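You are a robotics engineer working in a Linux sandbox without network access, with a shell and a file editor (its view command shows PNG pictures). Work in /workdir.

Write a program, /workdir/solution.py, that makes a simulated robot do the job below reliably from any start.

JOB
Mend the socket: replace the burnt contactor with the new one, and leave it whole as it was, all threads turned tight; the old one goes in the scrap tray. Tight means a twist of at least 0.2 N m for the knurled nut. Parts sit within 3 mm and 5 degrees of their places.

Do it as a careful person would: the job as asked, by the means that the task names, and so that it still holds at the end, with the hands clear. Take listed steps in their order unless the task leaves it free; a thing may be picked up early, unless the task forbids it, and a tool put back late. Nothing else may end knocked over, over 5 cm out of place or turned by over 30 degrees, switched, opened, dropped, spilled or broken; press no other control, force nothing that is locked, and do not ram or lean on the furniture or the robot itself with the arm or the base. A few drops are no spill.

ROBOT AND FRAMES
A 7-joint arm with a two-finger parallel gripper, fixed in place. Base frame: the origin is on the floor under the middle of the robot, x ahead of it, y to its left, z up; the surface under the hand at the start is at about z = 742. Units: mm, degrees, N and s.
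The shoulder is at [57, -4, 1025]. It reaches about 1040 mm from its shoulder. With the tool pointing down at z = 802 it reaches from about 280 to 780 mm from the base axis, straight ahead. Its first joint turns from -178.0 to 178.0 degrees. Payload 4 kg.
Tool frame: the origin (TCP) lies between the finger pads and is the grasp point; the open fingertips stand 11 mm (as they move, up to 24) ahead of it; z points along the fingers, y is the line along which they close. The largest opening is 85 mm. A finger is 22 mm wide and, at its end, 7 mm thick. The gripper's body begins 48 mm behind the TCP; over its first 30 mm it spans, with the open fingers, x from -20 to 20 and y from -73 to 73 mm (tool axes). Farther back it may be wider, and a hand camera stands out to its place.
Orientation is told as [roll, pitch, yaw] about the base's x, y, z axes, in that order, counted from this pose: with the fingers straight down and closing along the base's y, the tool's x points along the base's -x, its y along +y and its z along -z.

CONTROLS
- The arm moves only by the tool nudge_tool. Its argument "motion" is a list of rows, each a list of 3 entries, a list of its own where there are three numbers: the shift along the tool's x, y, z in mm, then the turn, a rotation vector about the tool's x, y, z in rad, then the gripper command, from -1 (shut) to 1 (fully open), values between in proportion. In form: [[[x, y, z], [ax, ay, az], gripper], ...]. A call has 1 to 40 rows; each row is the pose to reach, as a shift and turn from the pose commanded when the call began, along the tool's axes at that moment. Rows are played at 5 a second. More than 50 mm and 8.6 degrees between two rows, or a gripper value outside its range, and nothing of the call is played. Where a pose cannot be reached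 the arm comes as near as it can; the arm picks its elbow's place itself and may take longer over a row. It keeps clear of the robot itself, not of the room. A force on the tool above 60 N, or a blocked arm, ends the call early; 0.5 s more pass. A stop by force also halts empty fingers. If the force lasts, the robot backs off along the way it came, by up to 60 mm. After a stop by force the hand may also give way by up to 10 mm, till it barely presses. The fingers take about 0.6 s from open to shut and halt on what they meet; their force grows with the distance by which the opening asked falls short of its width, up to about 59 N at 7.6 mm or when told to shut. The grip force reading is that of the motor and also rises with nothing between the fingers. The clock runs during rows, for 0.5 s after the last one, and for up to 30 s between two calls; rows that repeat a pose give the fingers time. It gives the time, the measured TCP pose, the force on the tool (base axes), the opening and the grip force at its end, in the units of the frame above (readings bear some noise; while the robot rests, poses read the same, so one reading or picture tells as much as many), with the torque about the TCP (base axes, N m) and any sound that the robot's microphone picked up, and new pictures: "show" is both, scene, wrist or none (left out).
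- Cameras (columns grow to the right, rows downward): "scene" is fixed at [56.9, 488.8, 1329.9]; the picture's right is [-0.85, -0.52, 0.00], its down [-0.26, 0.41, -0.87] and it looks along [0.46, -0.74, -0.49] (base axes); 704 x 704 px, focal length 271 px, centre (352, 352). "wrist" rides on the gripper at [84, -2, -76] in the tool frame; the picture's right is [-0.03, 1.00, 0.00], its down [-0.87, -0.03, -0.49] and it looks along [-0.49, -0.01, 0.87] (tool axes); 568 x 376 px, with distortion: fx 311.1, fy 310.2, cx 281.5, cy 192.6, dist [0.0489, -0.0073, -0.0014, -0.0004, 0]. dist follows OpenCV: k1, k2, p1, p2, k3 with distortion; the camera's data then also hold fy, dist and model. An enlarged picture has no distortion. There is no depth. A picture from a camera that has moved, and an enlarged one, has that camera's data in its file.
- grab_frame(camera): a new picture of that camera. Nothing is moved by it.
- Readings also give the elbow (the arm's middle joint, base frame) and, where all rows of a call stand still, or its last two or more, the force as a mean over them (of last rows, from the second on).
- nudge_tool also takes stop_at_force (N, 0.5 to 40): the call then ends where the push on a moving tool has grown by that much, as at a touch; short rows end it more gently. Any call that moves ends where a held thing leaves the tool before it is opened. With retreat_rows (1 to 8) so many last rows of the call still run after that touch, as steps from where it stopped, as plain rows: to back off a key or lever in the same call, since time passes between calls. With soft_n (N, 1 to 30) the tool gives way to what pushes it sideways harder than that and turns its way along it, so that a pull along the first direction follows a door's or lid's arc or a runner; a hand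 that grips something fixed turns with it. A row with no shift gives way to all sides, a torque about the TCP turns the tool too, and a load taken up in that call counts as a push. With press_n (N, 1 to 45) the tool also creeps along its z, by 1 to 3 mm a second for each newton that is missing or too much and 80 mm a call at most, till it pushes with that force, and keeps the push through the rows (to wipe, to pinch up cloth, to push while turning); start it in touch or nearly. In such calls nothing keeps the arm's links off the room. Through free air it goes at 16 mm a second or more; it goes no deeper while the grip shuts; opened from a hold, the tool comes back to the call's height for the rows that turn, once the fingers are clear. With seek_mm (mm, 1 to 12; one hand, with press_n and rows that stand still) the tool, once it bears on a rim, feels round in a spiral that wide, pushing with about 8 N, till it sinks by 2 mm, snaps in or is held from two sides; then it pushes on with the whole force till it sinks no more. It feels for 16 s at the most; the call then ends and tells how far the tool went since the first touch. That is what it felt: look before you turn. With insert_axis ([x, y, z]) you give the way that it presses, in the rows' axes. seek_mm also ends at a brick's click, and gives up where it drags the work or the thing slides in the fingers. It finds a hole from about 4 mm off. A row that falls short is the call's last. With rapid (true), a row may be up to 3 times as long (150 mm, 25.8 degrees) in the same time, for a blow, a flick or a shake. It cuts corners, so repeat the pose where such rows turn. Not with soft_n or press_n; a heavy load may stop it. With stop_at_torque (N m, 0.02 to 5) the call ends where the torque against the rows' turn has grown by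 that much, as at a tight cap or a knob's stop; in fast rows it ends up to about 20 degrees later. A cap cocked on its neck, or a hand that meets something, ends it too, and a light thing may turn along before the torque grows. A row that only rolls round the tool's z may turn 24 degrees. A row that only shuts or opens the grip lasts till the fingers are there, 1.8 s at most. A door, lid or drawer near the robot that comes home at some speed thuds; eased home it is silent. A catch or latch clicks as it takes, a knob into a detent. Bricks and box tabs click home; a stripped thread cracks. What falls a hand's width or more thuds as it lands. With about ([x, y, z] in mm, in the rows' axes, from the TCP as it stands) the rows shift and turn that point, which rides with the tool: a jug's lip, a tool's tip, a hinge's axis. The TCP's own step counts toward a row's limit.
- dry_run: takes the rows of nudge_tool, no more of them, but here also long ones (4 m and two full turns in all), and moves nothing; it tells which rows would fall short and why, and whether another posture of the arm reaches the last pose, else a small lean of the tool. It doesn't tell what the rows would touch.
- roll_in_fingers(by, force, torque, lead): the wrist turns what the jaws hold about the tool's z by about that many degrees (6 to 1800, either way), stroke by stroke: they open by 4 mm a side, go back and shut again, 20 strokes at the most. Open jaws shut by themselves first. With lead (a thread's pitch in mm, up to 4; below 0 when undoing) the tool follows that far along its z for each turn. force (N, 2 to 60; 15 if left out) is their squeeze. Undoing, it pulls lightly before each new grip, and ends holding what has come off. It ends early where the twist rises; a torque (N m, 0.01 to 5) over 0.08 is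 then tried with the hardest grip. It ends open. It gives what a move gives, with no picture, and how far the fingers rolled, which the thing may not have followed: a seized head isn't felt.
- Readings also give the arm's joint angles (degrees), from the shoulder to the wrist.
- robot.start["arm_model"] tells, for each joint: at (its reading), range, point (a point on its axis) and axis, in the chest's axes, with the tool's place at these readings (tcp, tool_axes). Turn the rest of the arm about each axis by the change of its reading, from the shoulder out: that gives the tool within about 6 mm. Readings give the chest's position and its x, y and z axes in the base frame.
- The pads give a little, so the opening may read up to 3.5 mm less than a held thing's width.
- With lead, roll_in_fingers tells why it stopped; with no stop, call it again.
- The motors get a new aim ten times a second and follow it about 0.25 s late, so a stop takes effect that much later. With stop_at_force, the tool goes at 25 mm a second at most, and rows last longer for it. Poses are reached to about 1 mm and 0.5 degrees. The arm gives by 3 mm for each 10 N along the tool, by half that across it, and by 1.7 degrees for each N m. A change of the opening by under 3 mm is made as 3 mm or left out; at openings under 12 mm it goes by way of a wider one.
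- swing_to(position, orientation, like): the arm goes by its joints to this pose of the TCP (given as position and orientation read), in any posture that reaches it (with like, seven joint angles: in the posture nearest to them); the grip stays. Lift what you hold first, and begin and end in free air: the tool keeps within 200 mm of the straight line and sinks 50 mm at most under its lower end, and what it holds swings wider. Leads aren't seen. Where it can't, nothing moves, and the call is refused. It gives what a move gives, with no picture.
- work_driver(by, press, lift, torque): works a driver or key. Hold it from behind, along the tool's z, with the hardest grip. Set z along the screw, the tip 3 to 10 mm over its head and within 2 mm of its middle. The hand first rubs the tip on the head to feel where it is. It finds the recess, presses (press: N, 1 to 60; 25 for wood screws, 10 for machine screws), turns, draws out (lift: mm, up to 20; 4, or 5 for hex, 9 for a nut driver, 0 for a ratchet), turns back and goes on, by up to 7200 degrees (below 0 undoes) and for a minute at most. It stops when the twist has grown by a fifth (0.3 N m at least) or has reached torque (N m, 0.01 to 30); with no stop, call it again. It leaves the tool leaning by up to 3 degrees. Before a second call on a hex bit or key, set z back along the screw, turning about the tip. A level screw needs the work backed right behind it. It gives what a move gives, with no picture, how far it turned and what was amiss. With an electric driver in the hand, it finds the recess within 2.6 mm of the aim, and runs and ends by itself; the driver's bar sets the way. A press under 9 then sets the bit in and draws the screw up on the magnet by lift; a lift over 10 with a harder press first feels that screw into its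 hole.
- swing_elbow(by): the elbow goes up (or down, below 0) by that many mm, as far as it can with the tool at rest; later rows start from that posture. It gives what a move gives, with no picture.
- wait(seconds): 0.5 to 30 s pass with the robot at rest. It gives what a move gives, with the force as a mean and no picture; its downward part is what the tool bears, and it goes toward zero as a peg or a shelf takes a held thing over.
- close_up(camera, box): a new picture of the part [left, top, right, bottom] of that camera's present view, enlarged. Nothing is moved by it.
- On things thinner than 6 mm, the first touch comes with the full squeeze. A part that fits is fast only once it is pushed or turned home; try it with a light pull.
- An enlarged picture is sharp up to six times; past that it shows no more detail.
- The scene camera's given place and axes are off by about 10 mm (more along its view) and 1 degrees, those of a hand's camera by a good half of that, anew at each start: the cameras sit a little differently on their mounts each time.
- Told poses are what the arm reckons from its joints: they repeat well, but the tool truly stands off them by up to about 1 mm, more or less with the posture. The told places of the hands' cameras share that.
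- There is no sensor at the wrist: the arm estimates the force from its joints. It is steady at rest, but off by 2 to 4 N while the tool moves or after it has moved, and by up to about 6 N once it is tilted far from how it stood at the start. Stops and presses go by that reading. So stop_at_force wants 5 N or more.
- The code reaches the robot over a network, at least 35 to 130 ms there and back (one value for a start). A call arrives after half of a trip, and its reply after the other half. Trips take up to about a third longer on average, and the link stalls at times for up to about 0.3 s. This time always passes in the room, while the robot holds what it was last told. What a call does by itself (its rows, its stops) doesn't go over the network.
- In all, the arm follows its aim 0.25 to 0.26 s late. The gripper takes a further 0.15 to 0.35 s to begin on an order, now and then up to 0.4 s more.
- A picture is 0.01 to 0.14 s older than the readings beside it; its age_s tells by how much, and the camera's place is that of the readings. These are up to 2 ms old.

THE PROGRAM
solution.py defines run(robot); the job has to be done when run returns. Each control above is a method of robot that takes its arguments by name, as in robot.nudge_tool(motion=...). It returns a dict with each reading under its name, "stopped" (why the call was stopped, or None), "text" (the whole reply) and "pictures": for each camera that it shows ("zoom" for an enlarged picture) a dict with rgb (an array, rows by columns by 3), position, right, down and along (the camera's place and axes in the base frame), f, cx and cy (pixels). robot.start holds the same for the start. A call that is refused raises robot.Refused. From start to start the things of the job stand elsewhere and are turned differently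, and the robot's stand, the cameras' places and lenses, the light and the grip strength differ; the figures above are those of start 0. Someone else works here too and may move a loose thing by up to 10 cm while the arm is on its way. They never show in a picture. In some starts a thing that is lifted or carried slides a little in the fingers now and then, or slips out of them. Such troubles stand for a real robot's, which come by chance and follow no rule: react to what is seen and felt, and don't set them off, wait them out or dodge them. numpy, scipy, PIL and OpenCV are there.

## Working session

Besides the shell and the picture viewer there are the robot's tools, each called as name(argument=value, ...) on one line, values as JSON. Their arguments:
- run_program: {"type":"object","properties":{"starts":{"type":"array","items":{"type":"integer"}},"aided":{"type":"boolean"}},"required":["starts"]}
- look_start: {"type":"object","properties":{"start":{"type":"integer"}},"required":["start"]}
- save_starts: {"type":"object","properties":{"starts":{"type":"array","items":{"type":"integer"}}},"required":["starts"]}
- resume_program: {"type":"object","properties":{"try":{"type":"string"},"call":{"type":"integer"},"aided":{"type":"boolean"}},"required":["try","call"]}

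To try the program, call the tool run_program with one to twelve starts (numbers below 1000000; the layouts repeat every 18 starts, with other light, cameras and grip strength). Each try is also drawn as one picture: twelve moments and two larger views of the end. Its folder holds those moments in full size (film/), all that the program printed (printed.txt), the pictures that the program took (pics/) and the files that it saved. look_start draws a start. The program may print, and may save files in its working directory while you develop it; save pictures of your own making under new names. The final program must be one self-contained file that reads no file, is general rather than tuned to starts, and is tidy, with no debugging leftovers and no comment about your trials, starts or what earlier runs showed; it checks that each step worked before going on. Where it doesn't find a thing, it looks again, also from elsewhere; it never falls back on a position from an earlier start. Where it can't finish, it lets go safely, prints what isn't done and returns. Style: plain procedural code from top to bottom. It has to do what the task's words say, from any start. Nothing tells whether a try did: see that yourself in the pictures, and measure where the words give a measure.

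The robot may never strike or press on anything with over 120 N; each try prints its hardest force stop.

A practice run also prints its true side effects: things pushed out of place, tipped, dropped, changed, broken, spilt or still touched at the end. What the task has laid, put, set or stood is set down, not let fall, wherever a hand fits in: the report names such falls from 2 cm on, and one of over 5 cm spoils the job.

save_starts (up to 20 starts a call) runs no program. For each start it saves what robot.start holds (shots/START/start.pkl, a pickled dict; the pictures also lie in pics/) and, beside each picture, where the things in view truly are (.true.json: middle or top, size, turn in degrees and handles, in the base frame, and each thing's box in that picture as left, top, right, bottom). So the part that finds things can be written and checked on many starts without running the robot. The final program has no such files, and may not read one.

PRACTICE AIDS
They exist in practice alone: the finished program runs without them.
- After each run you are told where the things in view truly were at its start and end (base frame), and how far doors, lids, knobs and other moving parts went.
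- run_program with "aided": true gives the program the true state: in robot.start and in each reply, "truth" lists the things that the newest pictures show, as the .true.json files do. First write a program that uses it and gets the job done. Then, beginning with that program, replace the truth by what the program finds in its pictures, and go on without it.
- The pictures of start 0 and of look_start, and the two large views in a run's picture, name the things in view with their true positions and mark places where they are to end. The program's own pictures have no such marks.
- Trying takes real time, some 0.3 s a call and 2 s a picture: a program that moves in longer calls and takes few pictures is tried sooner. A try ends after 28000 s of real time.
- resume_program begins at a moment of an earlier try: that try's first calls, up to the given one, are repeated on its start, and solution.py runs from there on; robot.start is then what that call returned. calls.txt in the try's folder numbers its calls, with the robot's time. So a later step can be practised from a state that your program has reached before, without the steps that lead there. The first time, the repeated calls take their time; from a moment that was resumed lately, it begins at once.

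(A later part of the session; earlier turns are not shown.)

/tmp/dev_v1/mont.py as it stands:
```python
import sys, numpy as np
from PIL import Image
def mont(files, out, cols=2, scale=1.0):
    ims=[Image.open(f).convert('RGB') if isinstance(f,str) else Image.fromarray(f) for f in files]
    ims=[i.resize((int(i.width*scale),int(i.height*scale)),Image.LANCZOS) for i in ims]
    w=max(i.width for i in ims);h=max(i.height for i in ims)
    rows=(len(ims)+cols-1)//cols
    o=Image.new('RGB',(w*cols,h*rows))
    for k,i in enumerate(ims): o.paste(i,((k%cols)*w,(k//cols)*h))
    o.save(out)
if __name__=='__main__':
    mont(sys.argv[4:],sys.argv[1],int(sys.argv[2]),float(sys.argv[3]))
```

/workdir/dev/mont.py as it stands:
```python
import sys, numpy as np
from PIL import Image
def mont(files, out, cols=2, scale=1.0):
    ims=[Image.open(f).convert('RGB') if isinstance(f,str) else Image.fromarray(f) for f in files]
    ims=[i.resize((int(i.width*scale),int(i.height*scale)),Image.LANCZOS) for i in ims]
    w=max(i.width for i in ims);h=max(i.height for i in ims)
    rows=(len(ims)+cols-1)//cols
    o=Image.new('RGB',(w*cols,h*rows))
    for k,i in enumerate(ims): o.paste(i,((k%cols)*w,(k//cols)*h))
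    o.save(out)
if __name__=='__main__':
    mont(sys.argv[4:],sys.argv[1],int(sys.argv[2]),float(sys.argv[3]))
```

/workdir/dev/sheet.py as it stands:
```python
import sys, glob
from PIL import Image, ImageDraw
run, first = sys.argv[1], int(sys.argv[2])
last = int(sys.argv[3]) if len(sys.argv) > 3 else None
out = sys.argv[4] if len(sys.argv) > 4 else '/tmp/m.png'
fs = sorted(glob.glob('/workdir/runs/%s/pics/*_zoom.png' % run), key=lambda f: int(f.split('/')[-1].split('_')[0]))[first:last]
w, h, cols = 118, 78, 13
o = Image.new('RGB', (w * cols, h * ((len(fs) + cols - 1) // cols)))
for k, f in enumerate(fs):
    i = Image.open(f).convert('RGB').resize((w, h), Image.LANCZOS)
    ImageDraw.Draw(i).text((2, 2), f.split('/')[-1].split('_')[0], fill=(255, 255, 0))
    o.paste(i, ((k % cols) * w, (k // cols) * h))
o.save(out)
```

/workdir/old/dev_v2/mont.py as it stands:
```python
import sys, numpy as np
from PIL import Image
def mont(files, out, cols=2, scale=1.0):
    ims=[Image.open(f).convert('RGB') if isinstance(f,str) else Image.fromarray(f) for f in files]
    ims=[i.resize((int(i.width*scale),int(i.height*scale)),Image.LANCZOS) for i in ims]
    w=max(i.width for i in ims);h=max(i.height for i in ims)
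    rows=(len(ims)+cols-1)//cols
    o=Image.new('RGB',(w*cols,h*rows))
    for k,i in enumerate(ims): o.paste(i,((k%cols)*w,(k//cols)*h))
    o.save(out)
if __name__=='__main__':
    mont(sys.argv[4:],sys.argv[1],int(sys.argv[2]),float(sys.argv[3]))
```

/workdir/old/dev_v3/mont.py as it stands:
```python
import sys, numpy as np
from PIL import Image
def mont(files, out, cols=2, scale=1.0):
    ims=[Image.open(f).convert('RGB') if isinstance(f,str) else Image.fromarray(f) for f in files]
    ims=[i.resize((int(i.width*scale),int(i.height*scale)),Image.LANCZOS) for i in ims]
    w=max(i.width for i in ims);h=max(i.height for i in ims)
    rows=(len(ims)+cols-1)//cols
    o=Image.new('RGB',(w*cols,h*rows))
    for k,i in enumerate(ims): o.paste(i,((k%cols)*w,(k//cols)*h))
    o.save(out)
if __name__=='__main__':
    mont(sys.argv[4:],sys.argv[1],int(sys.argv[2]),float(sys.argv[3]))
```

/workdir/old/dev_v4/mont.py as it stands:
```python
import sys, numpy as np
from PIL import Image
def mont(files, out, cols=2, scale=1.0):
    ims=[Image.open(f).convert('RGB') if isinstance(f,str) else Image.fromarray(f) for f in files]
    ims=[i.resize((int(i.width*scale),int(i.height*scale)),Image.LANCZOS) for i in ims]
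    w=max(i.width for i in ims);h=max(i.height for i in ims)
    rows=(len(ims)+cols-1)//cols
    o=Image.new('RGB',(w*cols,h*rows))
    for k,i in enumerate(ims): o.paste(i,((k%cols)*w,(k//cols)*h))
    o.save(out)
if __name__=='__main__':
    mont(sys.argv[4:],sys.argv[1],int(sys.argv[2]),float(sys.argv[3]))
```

View /tmp/m.png

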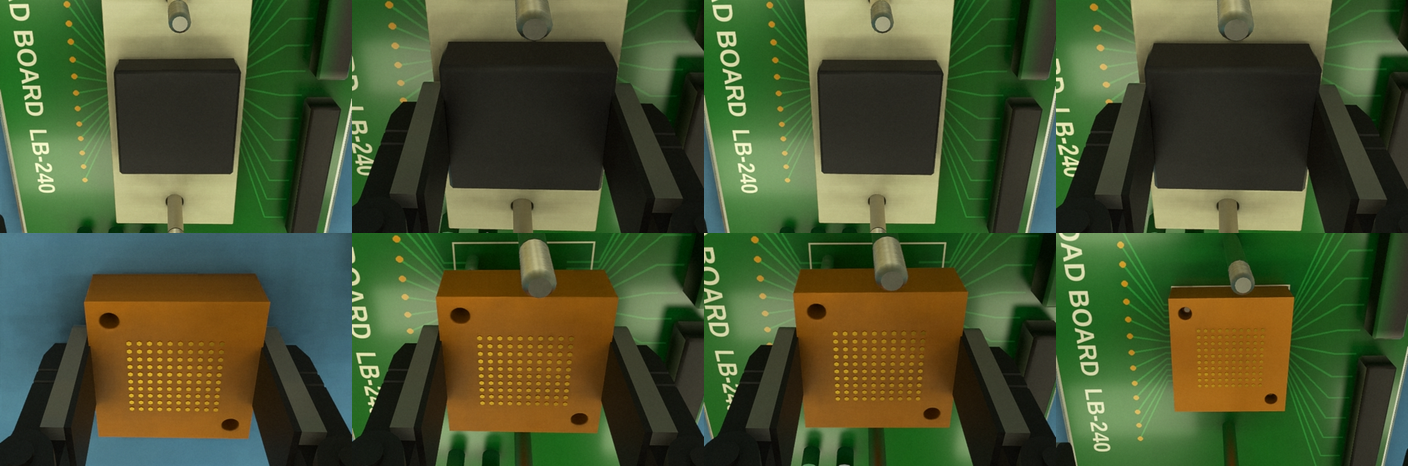

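run_program(starts=[87,88,89,90,91,92,93,94,95,96,97,98], aided=false)

```text
start 87: the program ran to its end; ended at 1091 s after 638 calls; force stops 0; side effects: none; picture: runs/029_start87/film.png
truly, at the start (base frame, mm): contactor middle [426.0, -119.0, 743.0], turned 64.0 degrees; guide frame middle [633.0, 138.0, 777.0], turned -96.0 degrees; pusher block middle [633.0, 138.0, 784.0], turned -96.0 degrees; finned bridge middle [633.0, 138.0, 804.0], turned -96.0 degrees; knurled nut middle [638.0, 180.0, 817.0], turned -92.0 degrees; knurled nut middle [629.0, 96.0, 818.0], turned -116.0 degrees; burnt contactor middle [633.0, 138.0, 765.0], turned -96.0 degrees; scrap top [714.0, -114.0, 740.0], turned -94.0 degrees
truly, at the end (base frame, mm): contactor middle [633.0, 138.0, 765.0], turned 84.0 degrees; guide frame middle [633.0, 139.0, 777.0], turned -96.0 degrees; pusher block middle [633.0, 139.0, 784.0], turned -97.0 degrees; finned bridge middle [633.0, 138.0, 804.0], turned -96.0 degrees; knurled nut middle [638.0, 180.0, 816.0], turned 173.0 degrees; knurled nut middle [629.0, 96.0, 816.0], turned -134.0 degrees; burnt contactor middle [714.0, -115.0, 747.0], turned 5.0 degrees; scrap top [714.0, -114.0, 740.0], turned -94.0 degrees; scrap tray middle [714.0, -114.0, 750.0], turned -94.0 degrees; leaflet middle [927.0, 88.0, 862.0], turned -86.0 degrees

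start 88: the program ran to its end; ended at 1107 s after 622 calls; force stops 0; side effects: none; picture: runs/029_start88/film.png
truly, at the start (base frame, mm): contactor middle [493.0, 220.0, 745.0], turned -37.0 degrees; guide frame middle [617.0, 271.0, 778.0], turned -94.0 degrees; pusher block middle [617.0, 271.0, 786.0], turned -94.0 degrees; finned bridge middle [617.0, 271.0, 806.0], turned -94.0 degrees; knurled nut middle [620.0, 312.0, 819.0], turned -176.0 degrees; knurled nut middle [614.0, 229.0, 819.0], turned -138.0 degrees; burnt contactor middle [617.0, 271.0, 767.0], turned -94.0 degrees; scrap top [702.0, 39.0, 742.0], turned -107.0 degrees; scrap tray middle [702.0, 39.0, 753.0], turned -107.0 degrees
truly, at the end (base frame, mm): contactor middle [617.0, 270.0, 767.0], turned -94.0 degrees; guide frame middle [617.0, 270.0, 778.0], turned -94.0 degrees; pusher block middle [618.0, 270.0, 786.0], turned -94.0 degrees; finned bridge middle [617.0, 271.0, 806.0], turned -95.0 degrees; knurled nut middle [620.0, 312.0, 818.0], turned -123.0 degrees; knurled nut middle [614.0, 229.0, 818.0], turned -75.0 degrees; burnt contactor middle [702.0, 39.0, 749.0], turned -17.0 degrees; scrap top [703.0, 38.0, 742.0], turned -107.0 degrees; scrap tray middle [703.0, 38.0, 753.0], turned -107.0 degrees; leaflet middle [910.0, 330.0, 863.0], turned -107.0 degrees

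start 89: the program ran to its end; ended at 1270 s after 671 calls; force stops 0; side effects: none; picture: runs/029_start89/film.png
truly, at the start (base frame, mm): contactor middle [637.0, 115.0, 760.0], turned -109.0 degrees; guide frame middle [661.0, 311.0, 786.0], turned -90.0 degrees; pusher block middle [661.0, 311.0, 793.0], turned -90.0 degrees; finned bridge middle [661.0, 311.0, 813.0], turned -90.0 degrees; knurled nut middle [661.0, 351.0, 825.0], turned -90.0 degrees; knurled nut middle [661.0, 270.0, 825.0], turned -128.0 degrees; burnt contactor middle [661.0, 311.0, 775.0], turned -90.0 degrees; scrap top [765.0, 48.0, 752.0], turned -78.0 degrees
truly, at the end (base frame, mm): contactor middle [662.0, 310.0, 775.0], turned -90.0 degrees; guide frame middle [662.0, 311.0, 787.0], turned -90.0 degrees; pusher block middle [662.0, 311.0, 794.0], turned -90.0 degrees; finned bridge middle [662.0, 311.0, 813.0], turned -90.0 degrees; knurled nut middle [661.0, 351.0, 825.0], turned 81.0 degrees; knurled nut middle [661.0, 270.0, 825.0], turned 119.0 degrees; burnt contactor middle [766.0, 49.0, 758.0], turned 19.0 degrees; scrap top [765.0, 48.0, 752.0], turned -78.0 degrees; scrap tray middle [765.0, 48.0, 763.0], turned -78.0 degrees; leaflet middle [911.0, 412.0, 883.0], turned -103.0 degrees

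start 90: the program ran to its end; ended at 1065 s after 612 calls; force stops 0; side effects: none; picture: runs/029_start90/film.png
truly, at the start (base frame, mm): contactor middle [503.0, -26.0, 755.0], turned 178.0 degrees; guide frame middle [603.0, 170.0, 786.0], turned -95.0 degrees; pusher block middle [603.0, 170.0, 794.0], turned -95.0 degrees; finned bridge middle [603.0, 170.0, 816.0], turned -95.0 degrees; knurled nut middle [607.0, 216.0, 829.0], turned -95.0 degrees; knurled nut middle [599.0, 125.0, 830.0], turned 46.0 degrees; burnt contactor middle [603.0, 170.0, 773.0], turned -95.0 degrees; scrap top [663.0, -83.0, 746.0], turned -86.0 degrees
truly, at the end (base frame, mm): contactor middle [604.0, 171.0, 773.0], turned -95.0 degrees; guide frame middle [603.0, 171.0, 786.0], turned -95.0 degrees; pusher block middle [603.0, 171.0, 794.0], turned -95.0 degrees; finned bridge middle [603.0, 170.0, 815.0], turned -95.0 degrees; knurled nut middle [607.0, 216.0, 829.0], turned 70.0 degrees; knurled nut middle [599.0, 125.0, 829.0], turned -3.0 degrees; burnt contactor middle [663.0, -82.0, 753.0], turned 7.0 degrees; scrap top [664.0, -83.0, 746.0], turned -86.0 degrees; scrap tray middle [664.0, -83.0, 756.0], turned -86.0 degrees; leaflet middle [885.0, 84.0, 882.0], turned -94.0 degrees

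start 91: the program ran to its end; ended at 1065 s after 563 calls; force stops 0; side effects: none; picture: runs/029_start91/film.png
truly, at the start (base frame, mm): contactor middle [598.0, 74.0, 761.0], turned 31.0 degrees; guide frame middle [685.0, 294.0, 788.0], turned -95.0 degrees; pusher block middle [685.0, 294.0, 796.0], turned -95.0 degrees; finned bridge middle [685.0, 294.0, 816.0], turned -95.0 degrees; knurled nut middle [689.0, 336.0, 828.0], turned -95.0 degrees; knurled nut middle [681.0, 251.0, 830.0], turned 67.0 degrees; burnt contactor middle [685.0, 294.0, 776.0], turned -95.0 degrees; scrap top [768.0, 46.0, 751.0], turned -100.0 degrees; scrap tray middle [768.0, 46.0, 762.0], turned -100.0 degrees
truly, at the end (base frame, mm): contactor middle [685.0, 294.0, 776.0], turned 85.0 degrees; guide frame middle [685.0, 294.0, 788.0], turned -95.0 degrees; pusher block middle [685.0, 294.0, 796.0], turned -96.0 degrees; finned bridge middle [684.0, 294.0, 816.0], turned -95.0 degrees; knurled nut middle [689.0, 336.0, 828.0], turned 36.0 degrees; knurled nut middle [681.0, 251.0, 828.0], turned -94.0 degrees; burnt contactor middle [768.0, 46.0, 758.0], turned -11.0 degrees; scrap top [768.0, 46.0, 751.0], turned -100.0 degrees; scrap tray middle [768.0, 46.0, 762.0], turned -100.0 degrees; leaflet middle [969.0, 195.0, 886.0], turned -91.0 degrees

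start 92: the program ran to its end; ended at 999 s after 565 calls; force stops 0; side effects: none; picture: runs/029_start92/film.png
truly, at the start (base frame, mm): contactor middle [546.0, 34.0, 754.0], turned -38.0 degrees; guide frame middle [572.0, 313.0, 783.0], turned -83.0 degrees; pusher block middle [572.0, 313.0, 791.0], turned -83.0 degrees; finned bridge middle [572.0, 313.0, 812.0], turned -83.0 degrees; knurled nut middle [567.0, 357.0, 825.0], turned -83.0 degrees; knurled nut middle [577.0, 268.0, 826.0], turned 81.0 degrees; burnt contactor middle [572.0, 313.0, 771.0], turned -83.0 degrees; scrap top [688.0, 89.0, 744.0], turned -75.0 degrees; scrap tray middle [688.0, 89.0, 754.0], turned -75.0 degrees
truly, at the end (base frame, mm): contactor middle [573.0, 313.0, 771.0], turned -84.0 degrees; guide frame middle [572.0, 313.0, 783.0], turned -84.0 degrees; pusher block middle [572.0, 314.0, 791.0], turned -84.0 degrees; finned bridge middle [572.0, 313.0, 812.0], turned -83.0 degrees; knurled nut middle [567.0, 357.0, 825.0], turned -121.0 degrees; knurled nut middle [577.0, 268.0, 825.0], turned -38.0 degrees; burnt contactor middle [687.0, 90.0, 751.0], turned 23.0 degrees; scrap top [688.0, 89.0, 744.0], turned -75.0 degrees; scrap tray middle [688.0, 89.0, 754.0], turned -75.0 degrees; leaflet middle [895.0, 301.0, 863.0], turned -88.0 degrees

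start 93: the program ran to its end; ended at 1304 s after 728 calls; force stops 0; side effects: none; picture: runs/029_start93/film.png
truly, at the start (base frame, mm): contactor middle [511.0, 208.0, 749.0], turned -80.0 degrees; guide frame middle [671.0, 256.0, 782.0], turned -95.0 degrees; pusher block middle [671.0, 256.0, 789.0], turned -95.0 degrees; finned bridge middle [671.0, 256.0, 809.0], turned -95.0 degrees; knurled nut middle [674.0, 297.0, 822.0], turned 7.0 degrees; knurled nut middle [667.0, 214.0, 820.0], turned -95.0 degrees; burnt contactor middle [671.0, 256.0, 770.0], turned -95.0 degrees; scrap top [732.0, 18.0, 746.0], turned -104.0 degrees
truly, at the end (base frame, mm): guide frame middle [671.0, 255.0, 782.0], turned -95.0 degrees; finned bridge middle [671.0, 255.0, 808.0], turned -95.0 degrees; knurled nut middle [674.0, 297.0, 820.0], turned 64.0 degrees; knurled nut middle [667.0, 214.0, 820.0], turned -38.0 degrees; burnt contactor middle [734.0, 18.0, 753.0], turned -14.0 degrees; scrap top [732.0, 18.0, 746.0], turned -104.0 degrees; scrap tray middle [732.0, 18.0, 757.0], turned -104.0 degrees; leaflet middle [958.0, 142.0, 883.0], turned -99.0 degrees

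start 94: the program ran to its end; ended at 1057 s after 588 calls; force stops 0; side effects: none; picture: runs/029_start94/film.png
truly, at the start (base frame, mm): contactor middle [83.0, -430.0, 755.0], turned -90.0 degrees; guide frame middle [275.0, -546.0, 784.0], turned 178.0 degrees; pusher block middle [275.0, -546.0, 791.0], turned 178.0 degrees; finned bridge middle [275.0, -546.0, 811.0], turned 178.0 degrees; knurled nut middle [317.0, -547.0, 824.0], turned -124.0 degrees; knurled nut middle [233.0, -544.0, 825.0], turned 165.0 degrees; burnt contactor middle [275.0, -546.0, 773.0], turned 178.0 degrees; scrap top [6.0, -655.0, 748.0], turned 180.0 degrees
truly, at the end (base frame, mm): contactor middle [275.0, -546.0, 773.0], turned -2.0 degrees; guide frame middle [275.0, -546.0, 784.0], turned 178.0 degrees; pusher block middle [275.0, -545.0, 791.0], turned 178.0 degrees; finned bridge middle [275.0, -546.0, 811.0], turned 178.0 degrees; knurled nut middle [317.0, -547.0, 823.0], turned 129.0 degrees; knurled nut middle [233.0, -544.0, 823.0], turned 138.0 degrees; burnt contactor middle [6.0, -655.0, 755.0], turned -80.0 degrees; scrap top [6.0, -655.0, 748.0], turned 180.0 degrees; scrap tray middle [6.0, -655.0, 759.0], turned 180.0 degrees; leaflet middle [302.0, -827.0, 872.0], turned -178.0 degrees

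start 95: the program ran to its end; ended at 1332 s after 687 calls; force stops 0; side effects: none; picture: runs/029_start95/film.png
truly, at the start (base frame, mm): contactor middle [584.0, -58.0, 755.0], turned 139.0 degrees; guide frame middle [600.0, 205.0, 781.0], turned -95.0 degrees; pusher block middle [600.0, 205.0, 788.0], turned -95.0 degrees; finned bridge middle [600.0, 205.0, 808.0], turned -95.0 degrees; knurled nut middle [604.0, 245.0, 821.0], turned -35.0 degrees; knurled nut middle [596.0, 164.0, 820.0], turned -95.0 degrees; burnt contactor middle [600.0, 205.0, 770.0], turned -95.0 degrees; scrap top [696.0, -46.0, 747.0], turned -96.0 degrees
truly, at the end (base frame, mm): guide frame middle [600.0, 205.0, 781.0], turned -95.0 degrees; burnt contactor middle [695.0, -46.0, 753.0], turned -19.0 degrees; scrap top [696.0, -46.0, 747.0], turned -96.0 degrees; scrap tray middle [696.0, -46.0, 757.0], turned -96.0 degrees; leaflet middle [894.0, 90.0, 866.0], turned -90.0 degrees

start 96: the program ran to its end; ended at 1098 s after 614 calls; force stops 0; side effects: none; picture: runs/029_start96/film.png
truly, at the start (base frame, mm): contactor middle [523.0, 94.0, 761.0], turned 9.0 degrees; guide frame middle [550.0, 339.0, 787.0], turned -84.0 degrees; pusher block middle [550.0, 339.0, 794.0], turned -84.0 degrees; finned bridge middle [550.0, 339.0, 814.0], turned -84.0 degrees; knurled nut middle [546.0, 380.0, 826.0], turned -84.0 degrees; knurled nut middle [555.0, 298.0, 826.0], turned 108.0 degrees; burnt contactor middle [550.0, 339.0, 776.0], turned -84.0 degrees; scrap top [666.0, 124.0, 752.0], turned -100.0 degrees
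truly, at the end (base frame, mm): guide frame middle [550.0, 339.0, 787.0], turned -84.0 degrees; finned bridge middle [551.0, 339.0, 814.0], turned -84.0 degrees; knurled nut middle [546.0, 380.0, 826.0], turned -146.0 degrees; knurled nut middle [555.0, 298.0, 826.0], turned 78.0 degrees; burnt contactor middle [667.0, 124.0, 759.0], turned -9.0 degrees; scrap top [666.0, 124.0, 752.0], turned -100.0 degrees; scrap tray middle [666.0, 124.0, 763.0], turned -100.0 degrees; leaflet middle [843.0, 275.0, 871.0], turned -88.0 degrees

start 97: the program ran to its end; ended at 1076 s after 590 calls; force stops 0; side effects: none; picture: runs/029_start97/film.png
truly, at the start (base frame, mm): contactor middle [470.0, 194.0, 740.0], turned 125.0 degrees; guide frame middle [580.0, 334.0, 776.0], turned -92.0 degrees; pusher block middle [580.0, 334.0, 784.0], turned -92.0 degrees; finned bridge middle [580.0, 334.0, 805.0], turned -92.0 degrees; knurled nut middle [582.0, 379.0, 819.0], turned -80.0 degrees; knurled nut middle [579.0, 288.0, 818.0], turned -92.0 degrees; burnt contactor middle [580.0, 334.0, 763.0], turned -92.0 degrees; scrap top [667.0, 80.0, 736.0], turned -108.0 degrees; scrap tray middle [667.0, 80.0, 747.0], turned -108.0 degrees
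truly, at the end (base frame, mm): contactor middle [581.0, 334.0, 763.0], turned 88.0 degrees; guide frame middle [580.0, 334.0, 776.0], turned -91.0 degrees; pusher block middle [580.0, 334.0, 784.0], turned -91.0 degrees; finned bridge middle [581.0, 334.0, 805.0], turned -92.0 degrees; knurled nut middle [582.0, 379.0, 818.0], turned 161.0 degrees; knurled nut middle [579.0, 288.0, 818.0], turned 55.0 degrees; burnt contactor middle [668.0, 80.0, 744.0], turned -18.0 degrees; scrap top [667.0, 80.0, 736.0], turned -108.0 degrees; scrap tray middle [667.0, 80.0, 747.0], turned -108.0 degrees; leaflet middle [868.0, 320.0, 871.0], turned -88.0 degrees

start 98: the program ran to its end; ended at 1083 s after 595 calls; force stops 0; side effects: none; picture: runs/029_start98/film.png
truly, at the start (base frame, mm): contactor middle [392.0, 336.0, 748.0], turned -139.0 degrees; guide frame middle [599.0, 316.0, 779.0], turned -87.0 degrees; pusher block middle [599.0, 316.0, 786.0], turned -87.0 degrees; finned bridge middle [599.0, 316.0, 805.0], turned -87.0 degrees; knurled nut middle [597.0, 356.0, 817.0], turned -87.0 degrees; knurled nut middle [601.0, 276.0, 817.0], turned -87.0 degrees; burnt contactor middle [599.0, 316.0, 768.0], turned -87.0 degrees; scrap top [724.0, 90.0, 745.0], turned -102.0 degrees
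truly, at the end (base frame, mm): guide frame middle [599.0, 316.0, 779.0], turned -87.0 degrees; finned bridge middle [599.0, 316.0, 805.0], turned -88.0 degrees; knurled nut middle [601.0, 276.0, 817.0], turned -75.0 degrees; burnt contactor middle [724.0, 90.0, 752.0], turned -13.0 degrees; scrap top [725.0, 90.0, 745.0], turned -102.0 degrees; scrap tray middle [725.0, 90.0, 756.0], turned -102.0 degrees; leaflet middle [834.0, 382.0, 874.0], turned -97.0 degrees
```

```bash
cd /workdir; for s in $(seq 87 98); do echo "$s printed: [$(cat runs/029_start$s/printed.txt)] pics $(ls runs/029_start$s/pics | grep -c png)"; python3 dev/sheet.py 029_start$s 7 999 /tmp/s$s.png; done; cat > dev/stack.py <<'PY'
import sys
from PIL import Image
ims=[Image.open('/tmp/s%s.png'%s) for s in sys.argv[2:]]
o=Image.new('RGB',(ims[0].width,sum(i.height+12 for i in ims)),(255,255,255)); y=0
for i in ims: o.paste(i,(0,y)); y+=i.height+12
o.save(sys.argv[1])
PY
python3 dev/stack.py /tmp/ga.png 95 93;  python3 dev/stack.py /tmp/gb.png 89 98
```

```text
87 printed: [] pics 79
88 printed: [] pics 72
89 printed: [] pics 87
90 printed: [] pics 71
91 printed: [] pics 78
92 printed: [] pics 71
93 printed: [] pics 105
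94 printed: [] pics 73
95 printed: [] pics 100
96 printed: [] pics 80
97 printed: [] pics 72
98 printed: [] pics 71
```

View /tmp/ga.png

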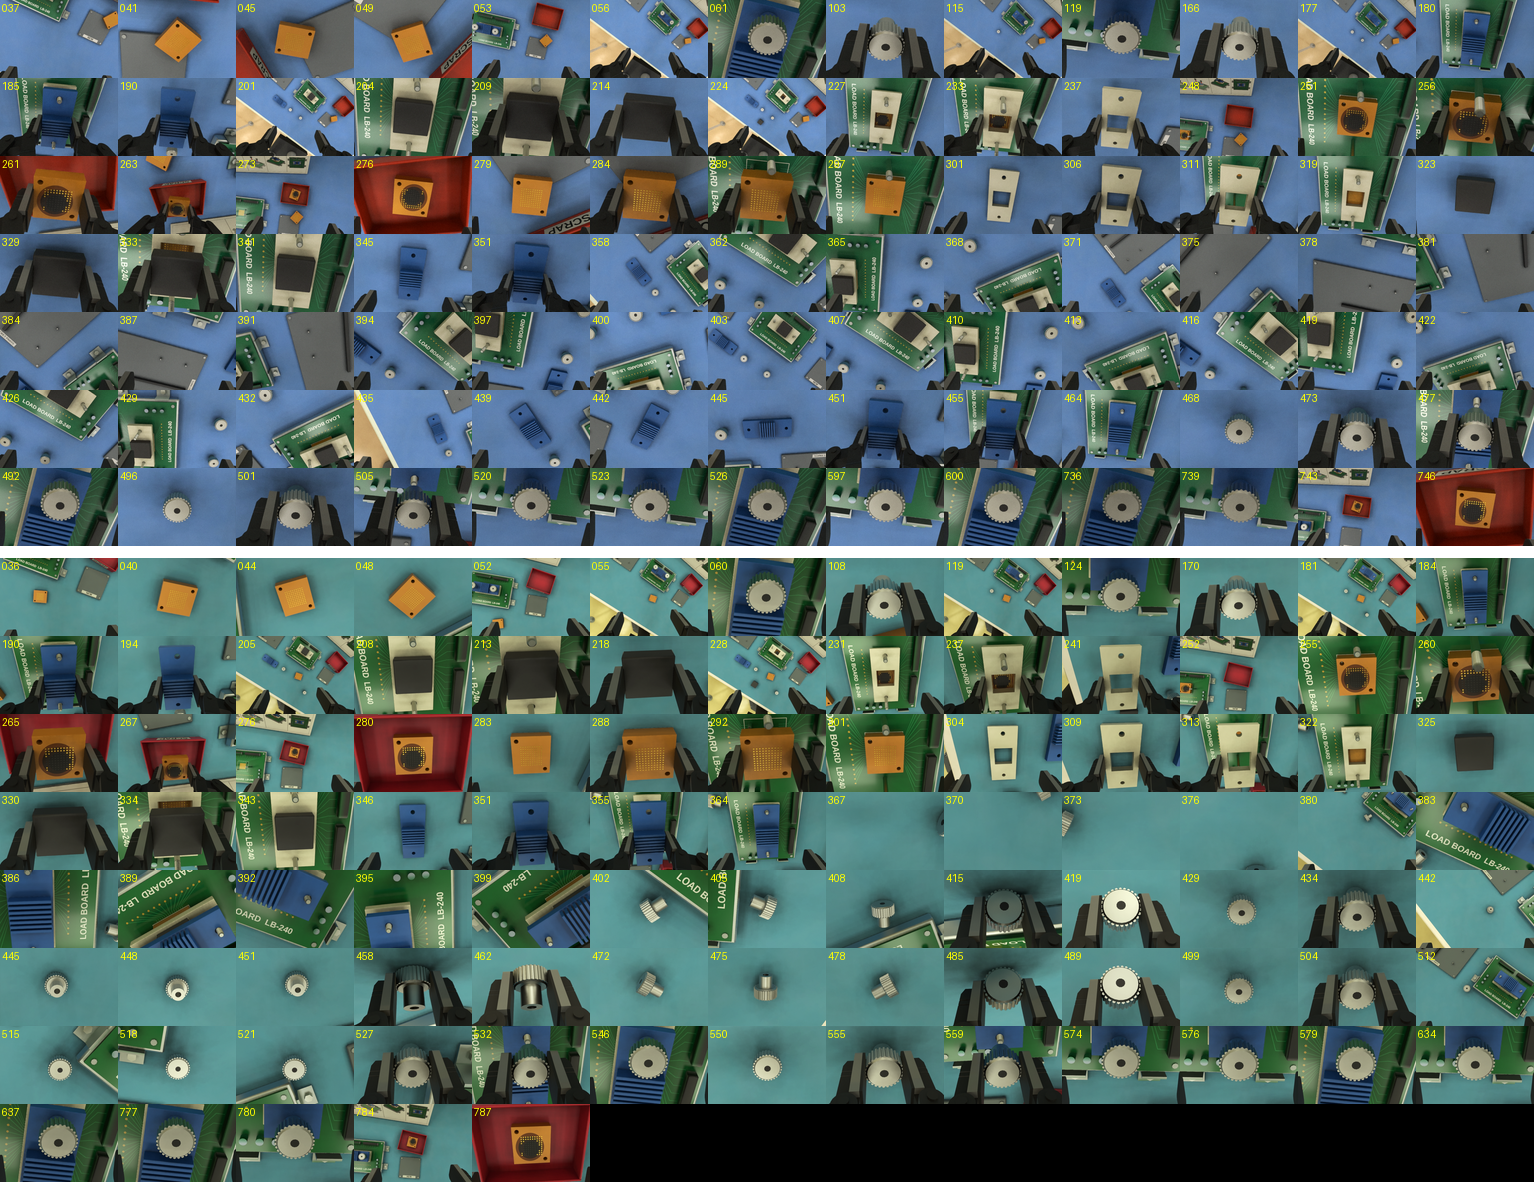

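View /tmp/gb.png

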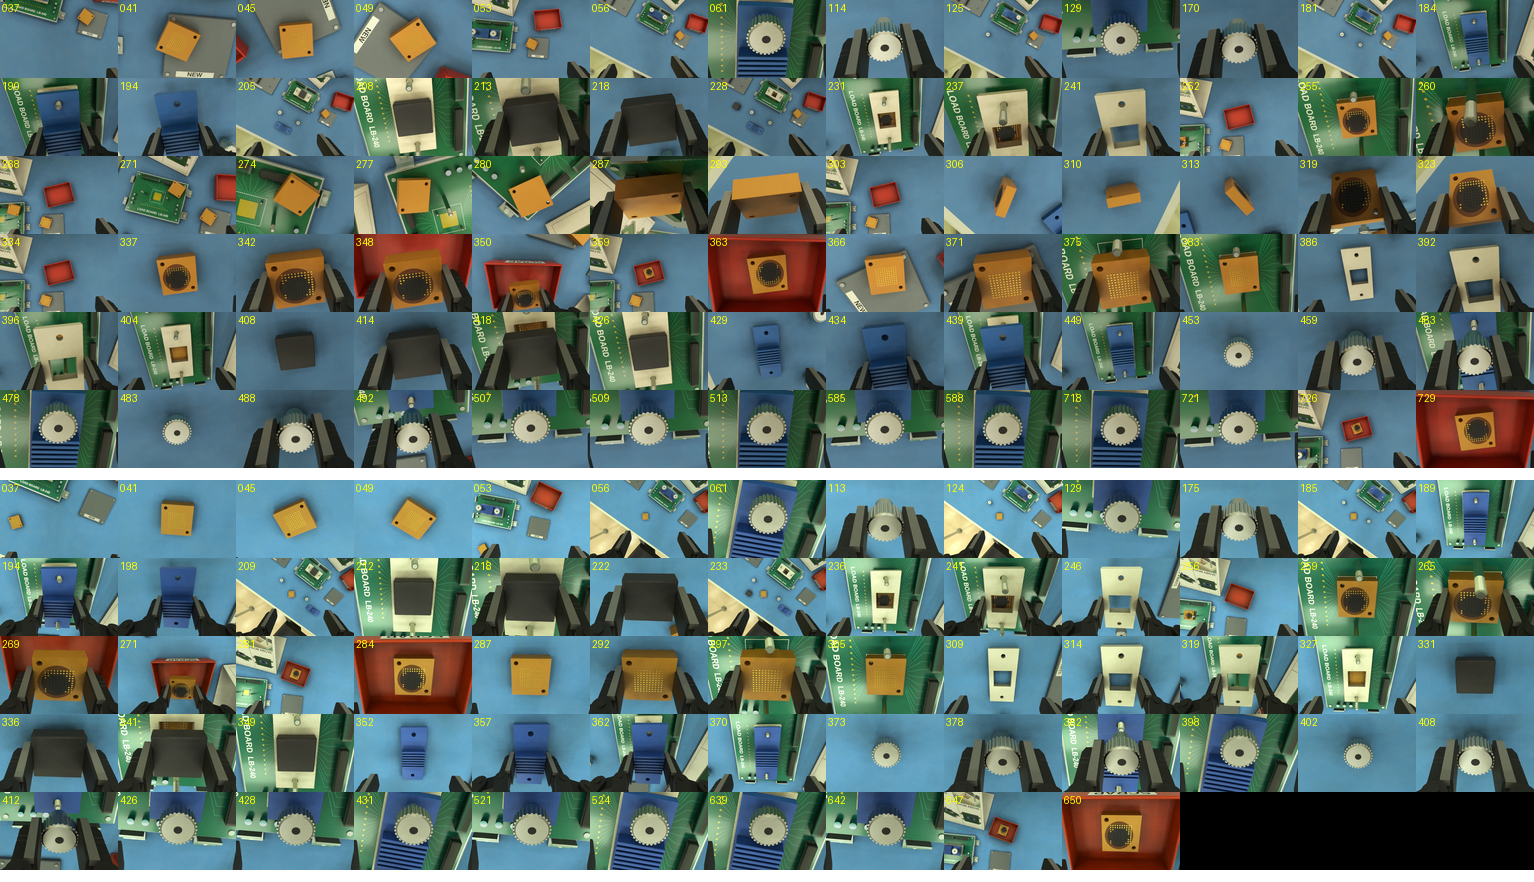

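```bash
cd /workdir && python3 dev/stack.py /tmp/ga.png 87 91 96;  python3 dev/stack.py /tmp/gb.png 88 94 97; python3 - <<'PY'
from PIL import Image
import glob
a=Image.open('/workdir/runs/029_start95/film.png').crop((0,600,1280,1000))
o=Image.new('RGB',(1280,400+282)); o.paste(a,(0,0))
for k,n in enumerate((736,739,743)):
    o.paste(Image.open('/workdir/runs/029_start95/pics/%d_zoom.png'%n).resize((426,282)),(426*k,400))
o.save('/tmp/m.png')
PY
```

```text
(no output)
```

View /tmp/ga.png

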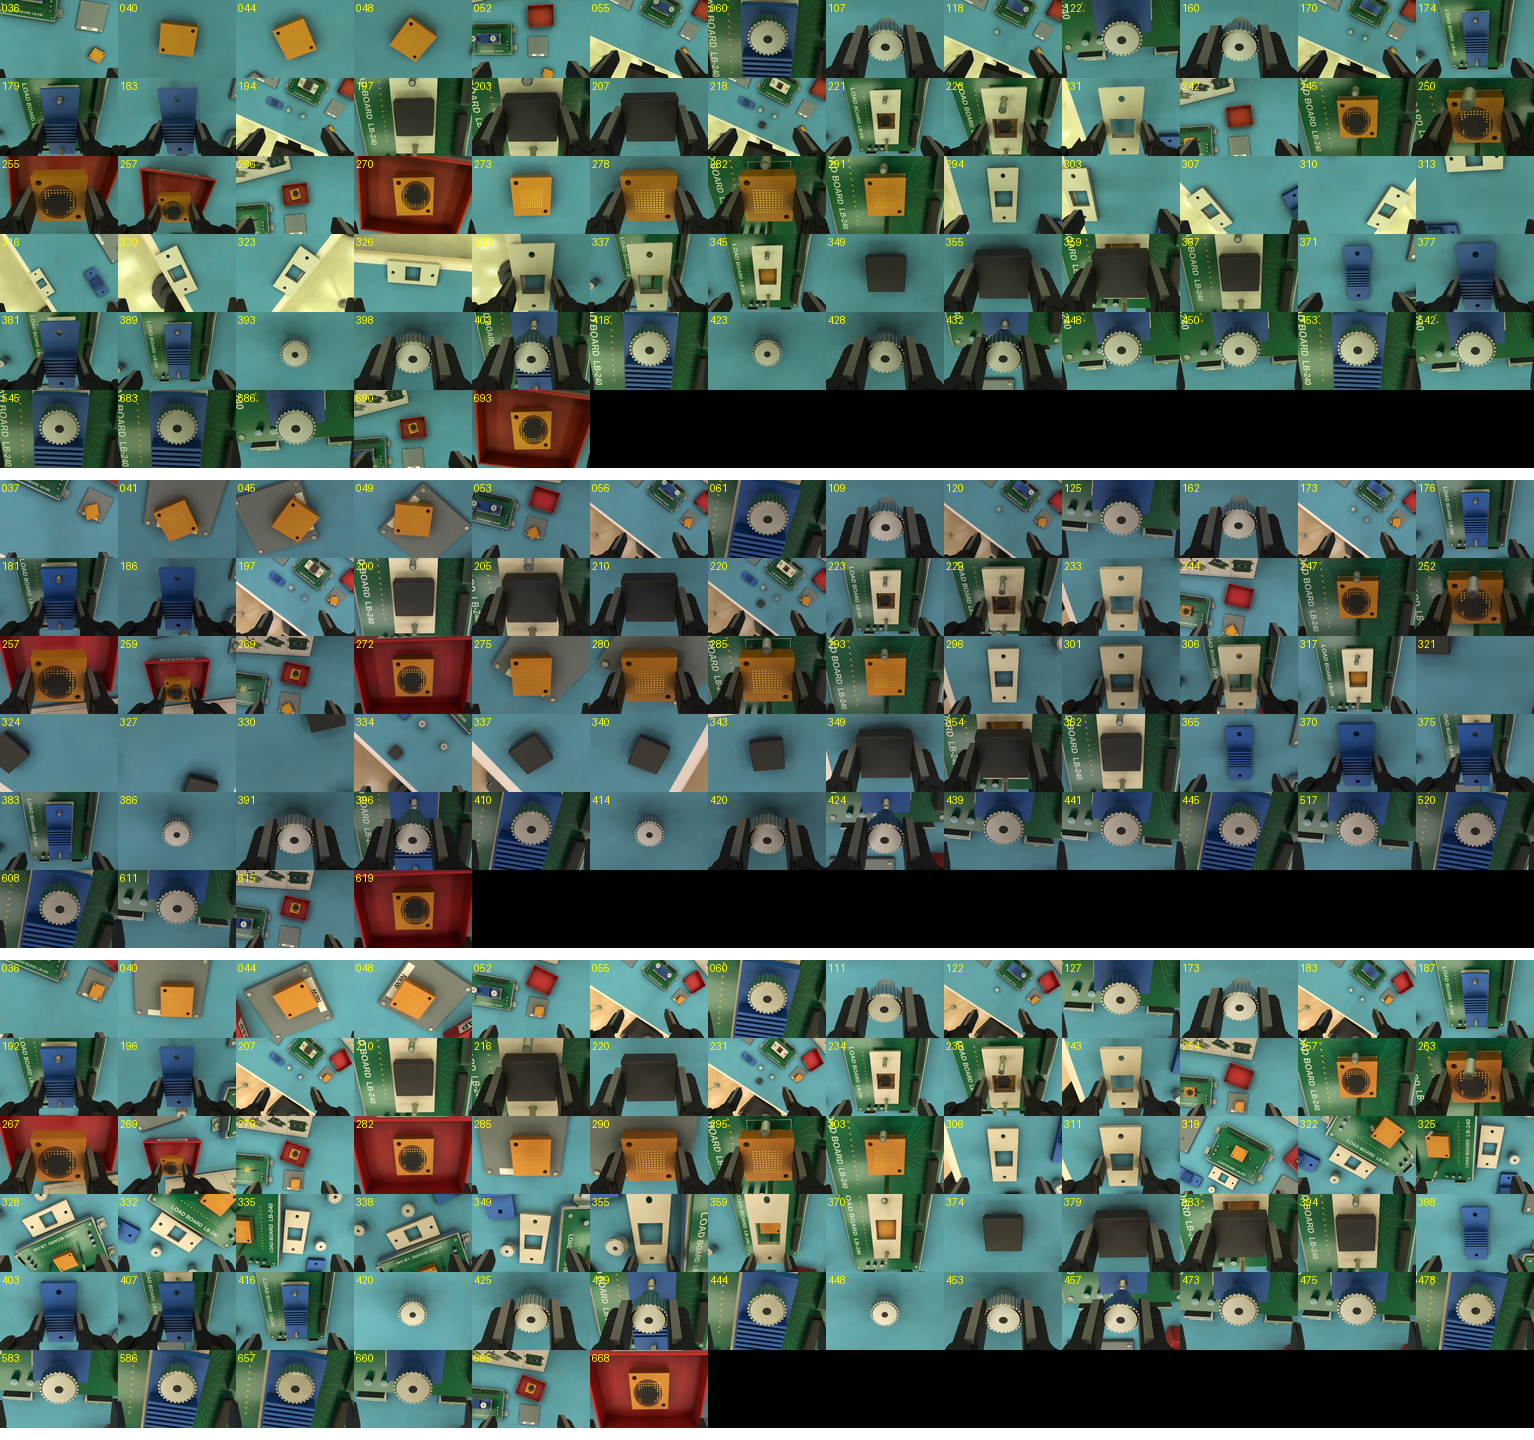

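View /tmp/gb.png

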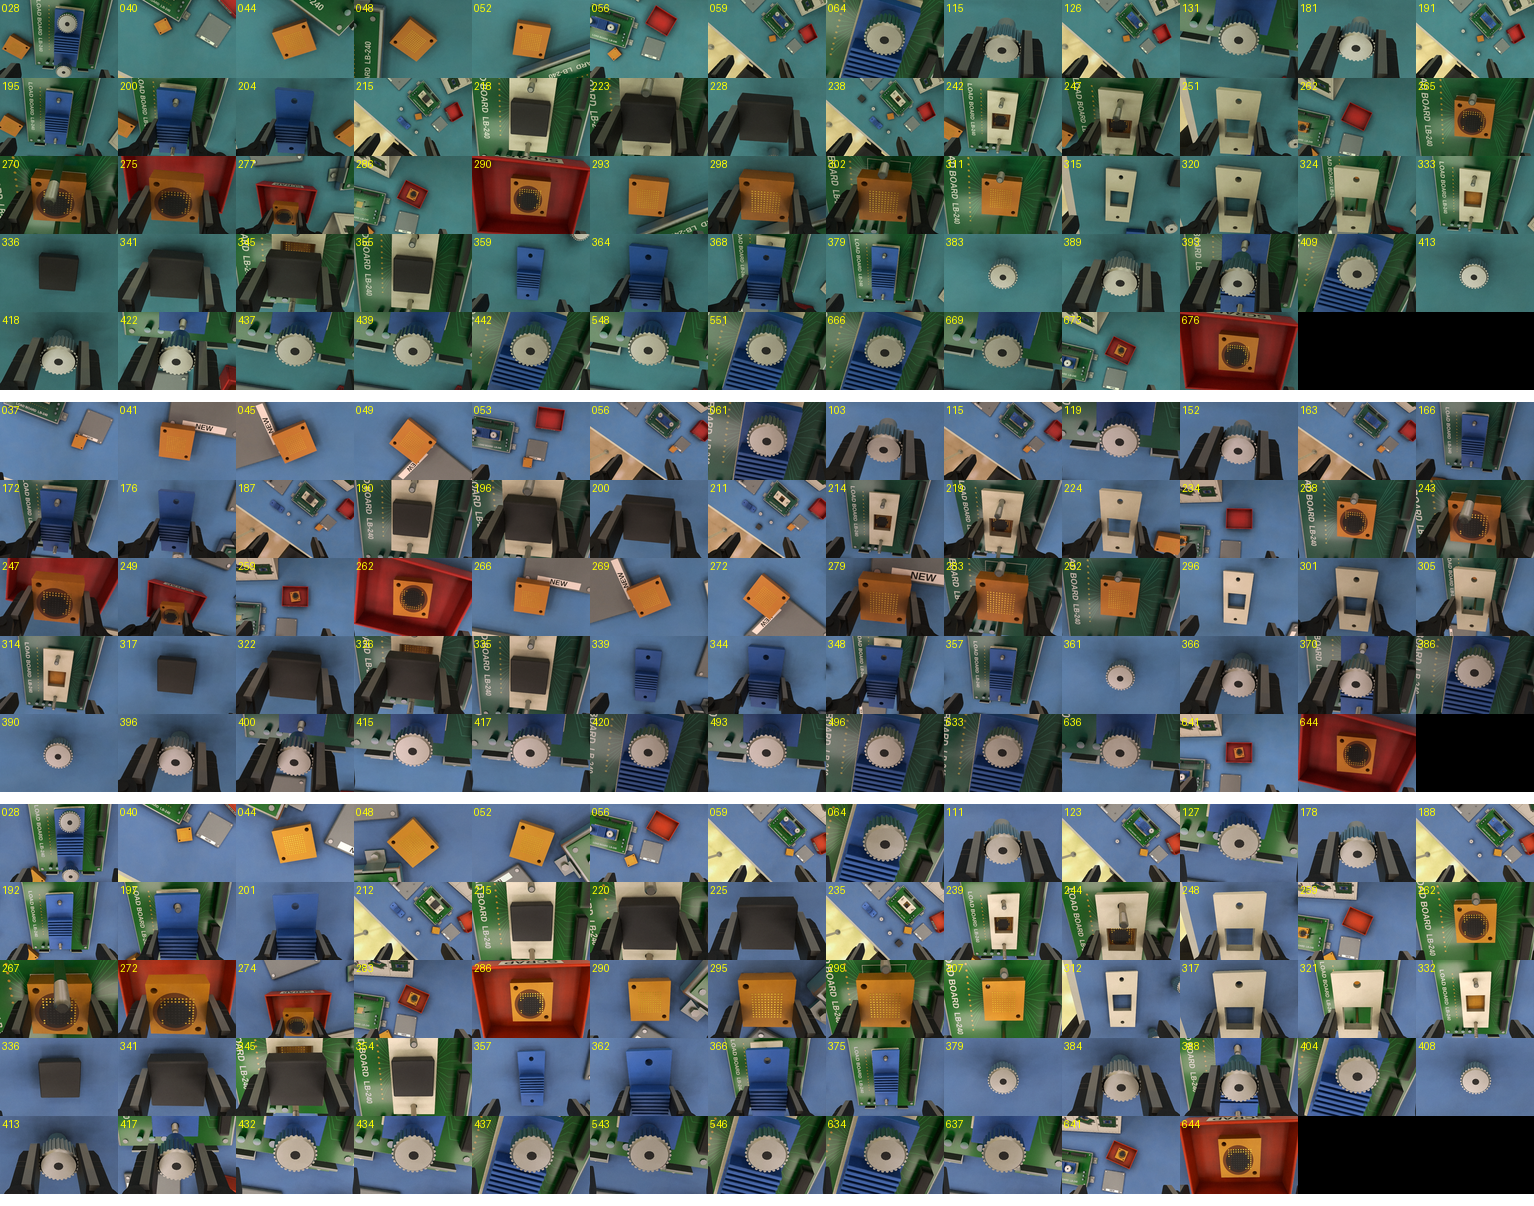

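View /tmp/m.png

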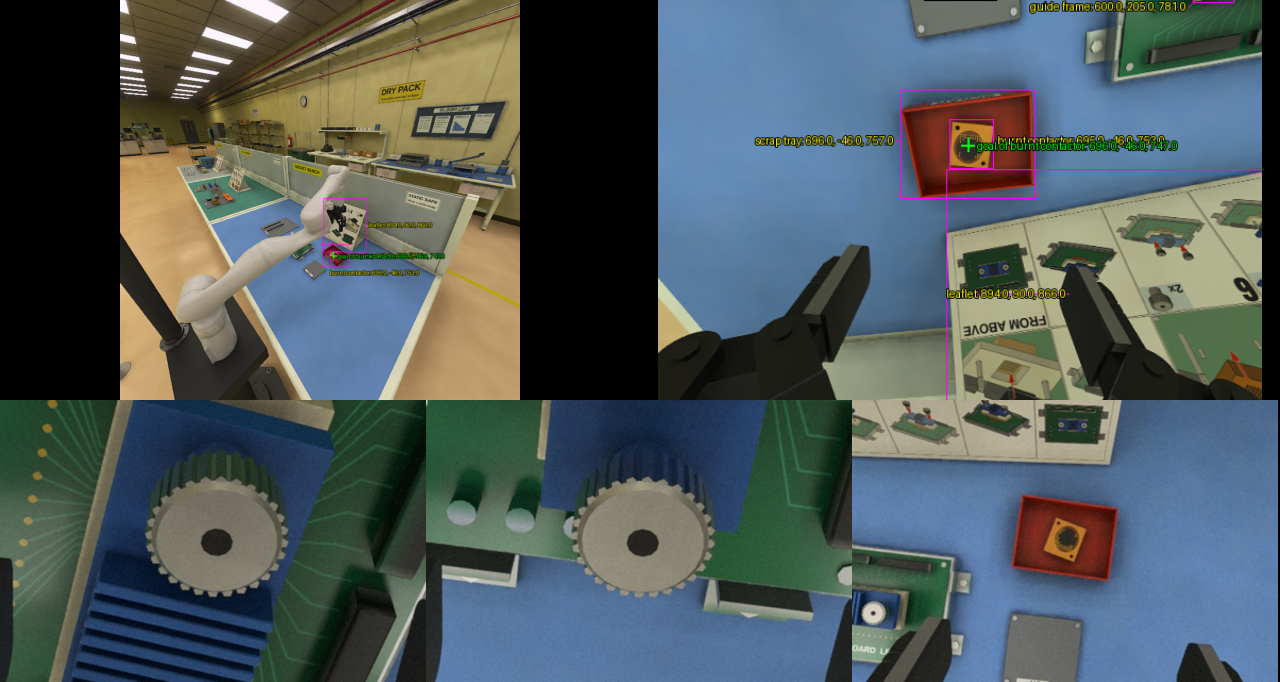

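```bash
cd /workdir && for d in runs/028_start* runs/029_start*; do cmp -s solution.py $d/solution.py || echo "differs: $d"; [ -s $d/printed.txt ] && echo "printed: $d: $(cat $d/printed.txt)"; done; echo "compared $(ls -d runs/028_start* runs/029_start* | wc -l)"; grep -nE 'truth|open\(|pickle|import |print\(' solution.py; python3 dev/stack.py /tmp/ga.png 90 92; cd runs/029_start96/pics && python3 ../../../dev/mont.py /tmp/m.png 3 0.7 231_zoom.png 311_zoom.png 319_zoom.png 335_zoom.png 349_zoom.png 355_zoom.png
```

```text
compared 24
11:from itertools import combinations, product
13:import cv2
14:import numpy as np
15:from scipy.optimize import least_squares
16:from scipy.spatial import ConvexHull
17:from scipy.spatial.transform import Rotation
1711:        print("Stopped: %s. Not done: %s." % (trouble, "; ".join(entry[0] for entry in to_do)))
```

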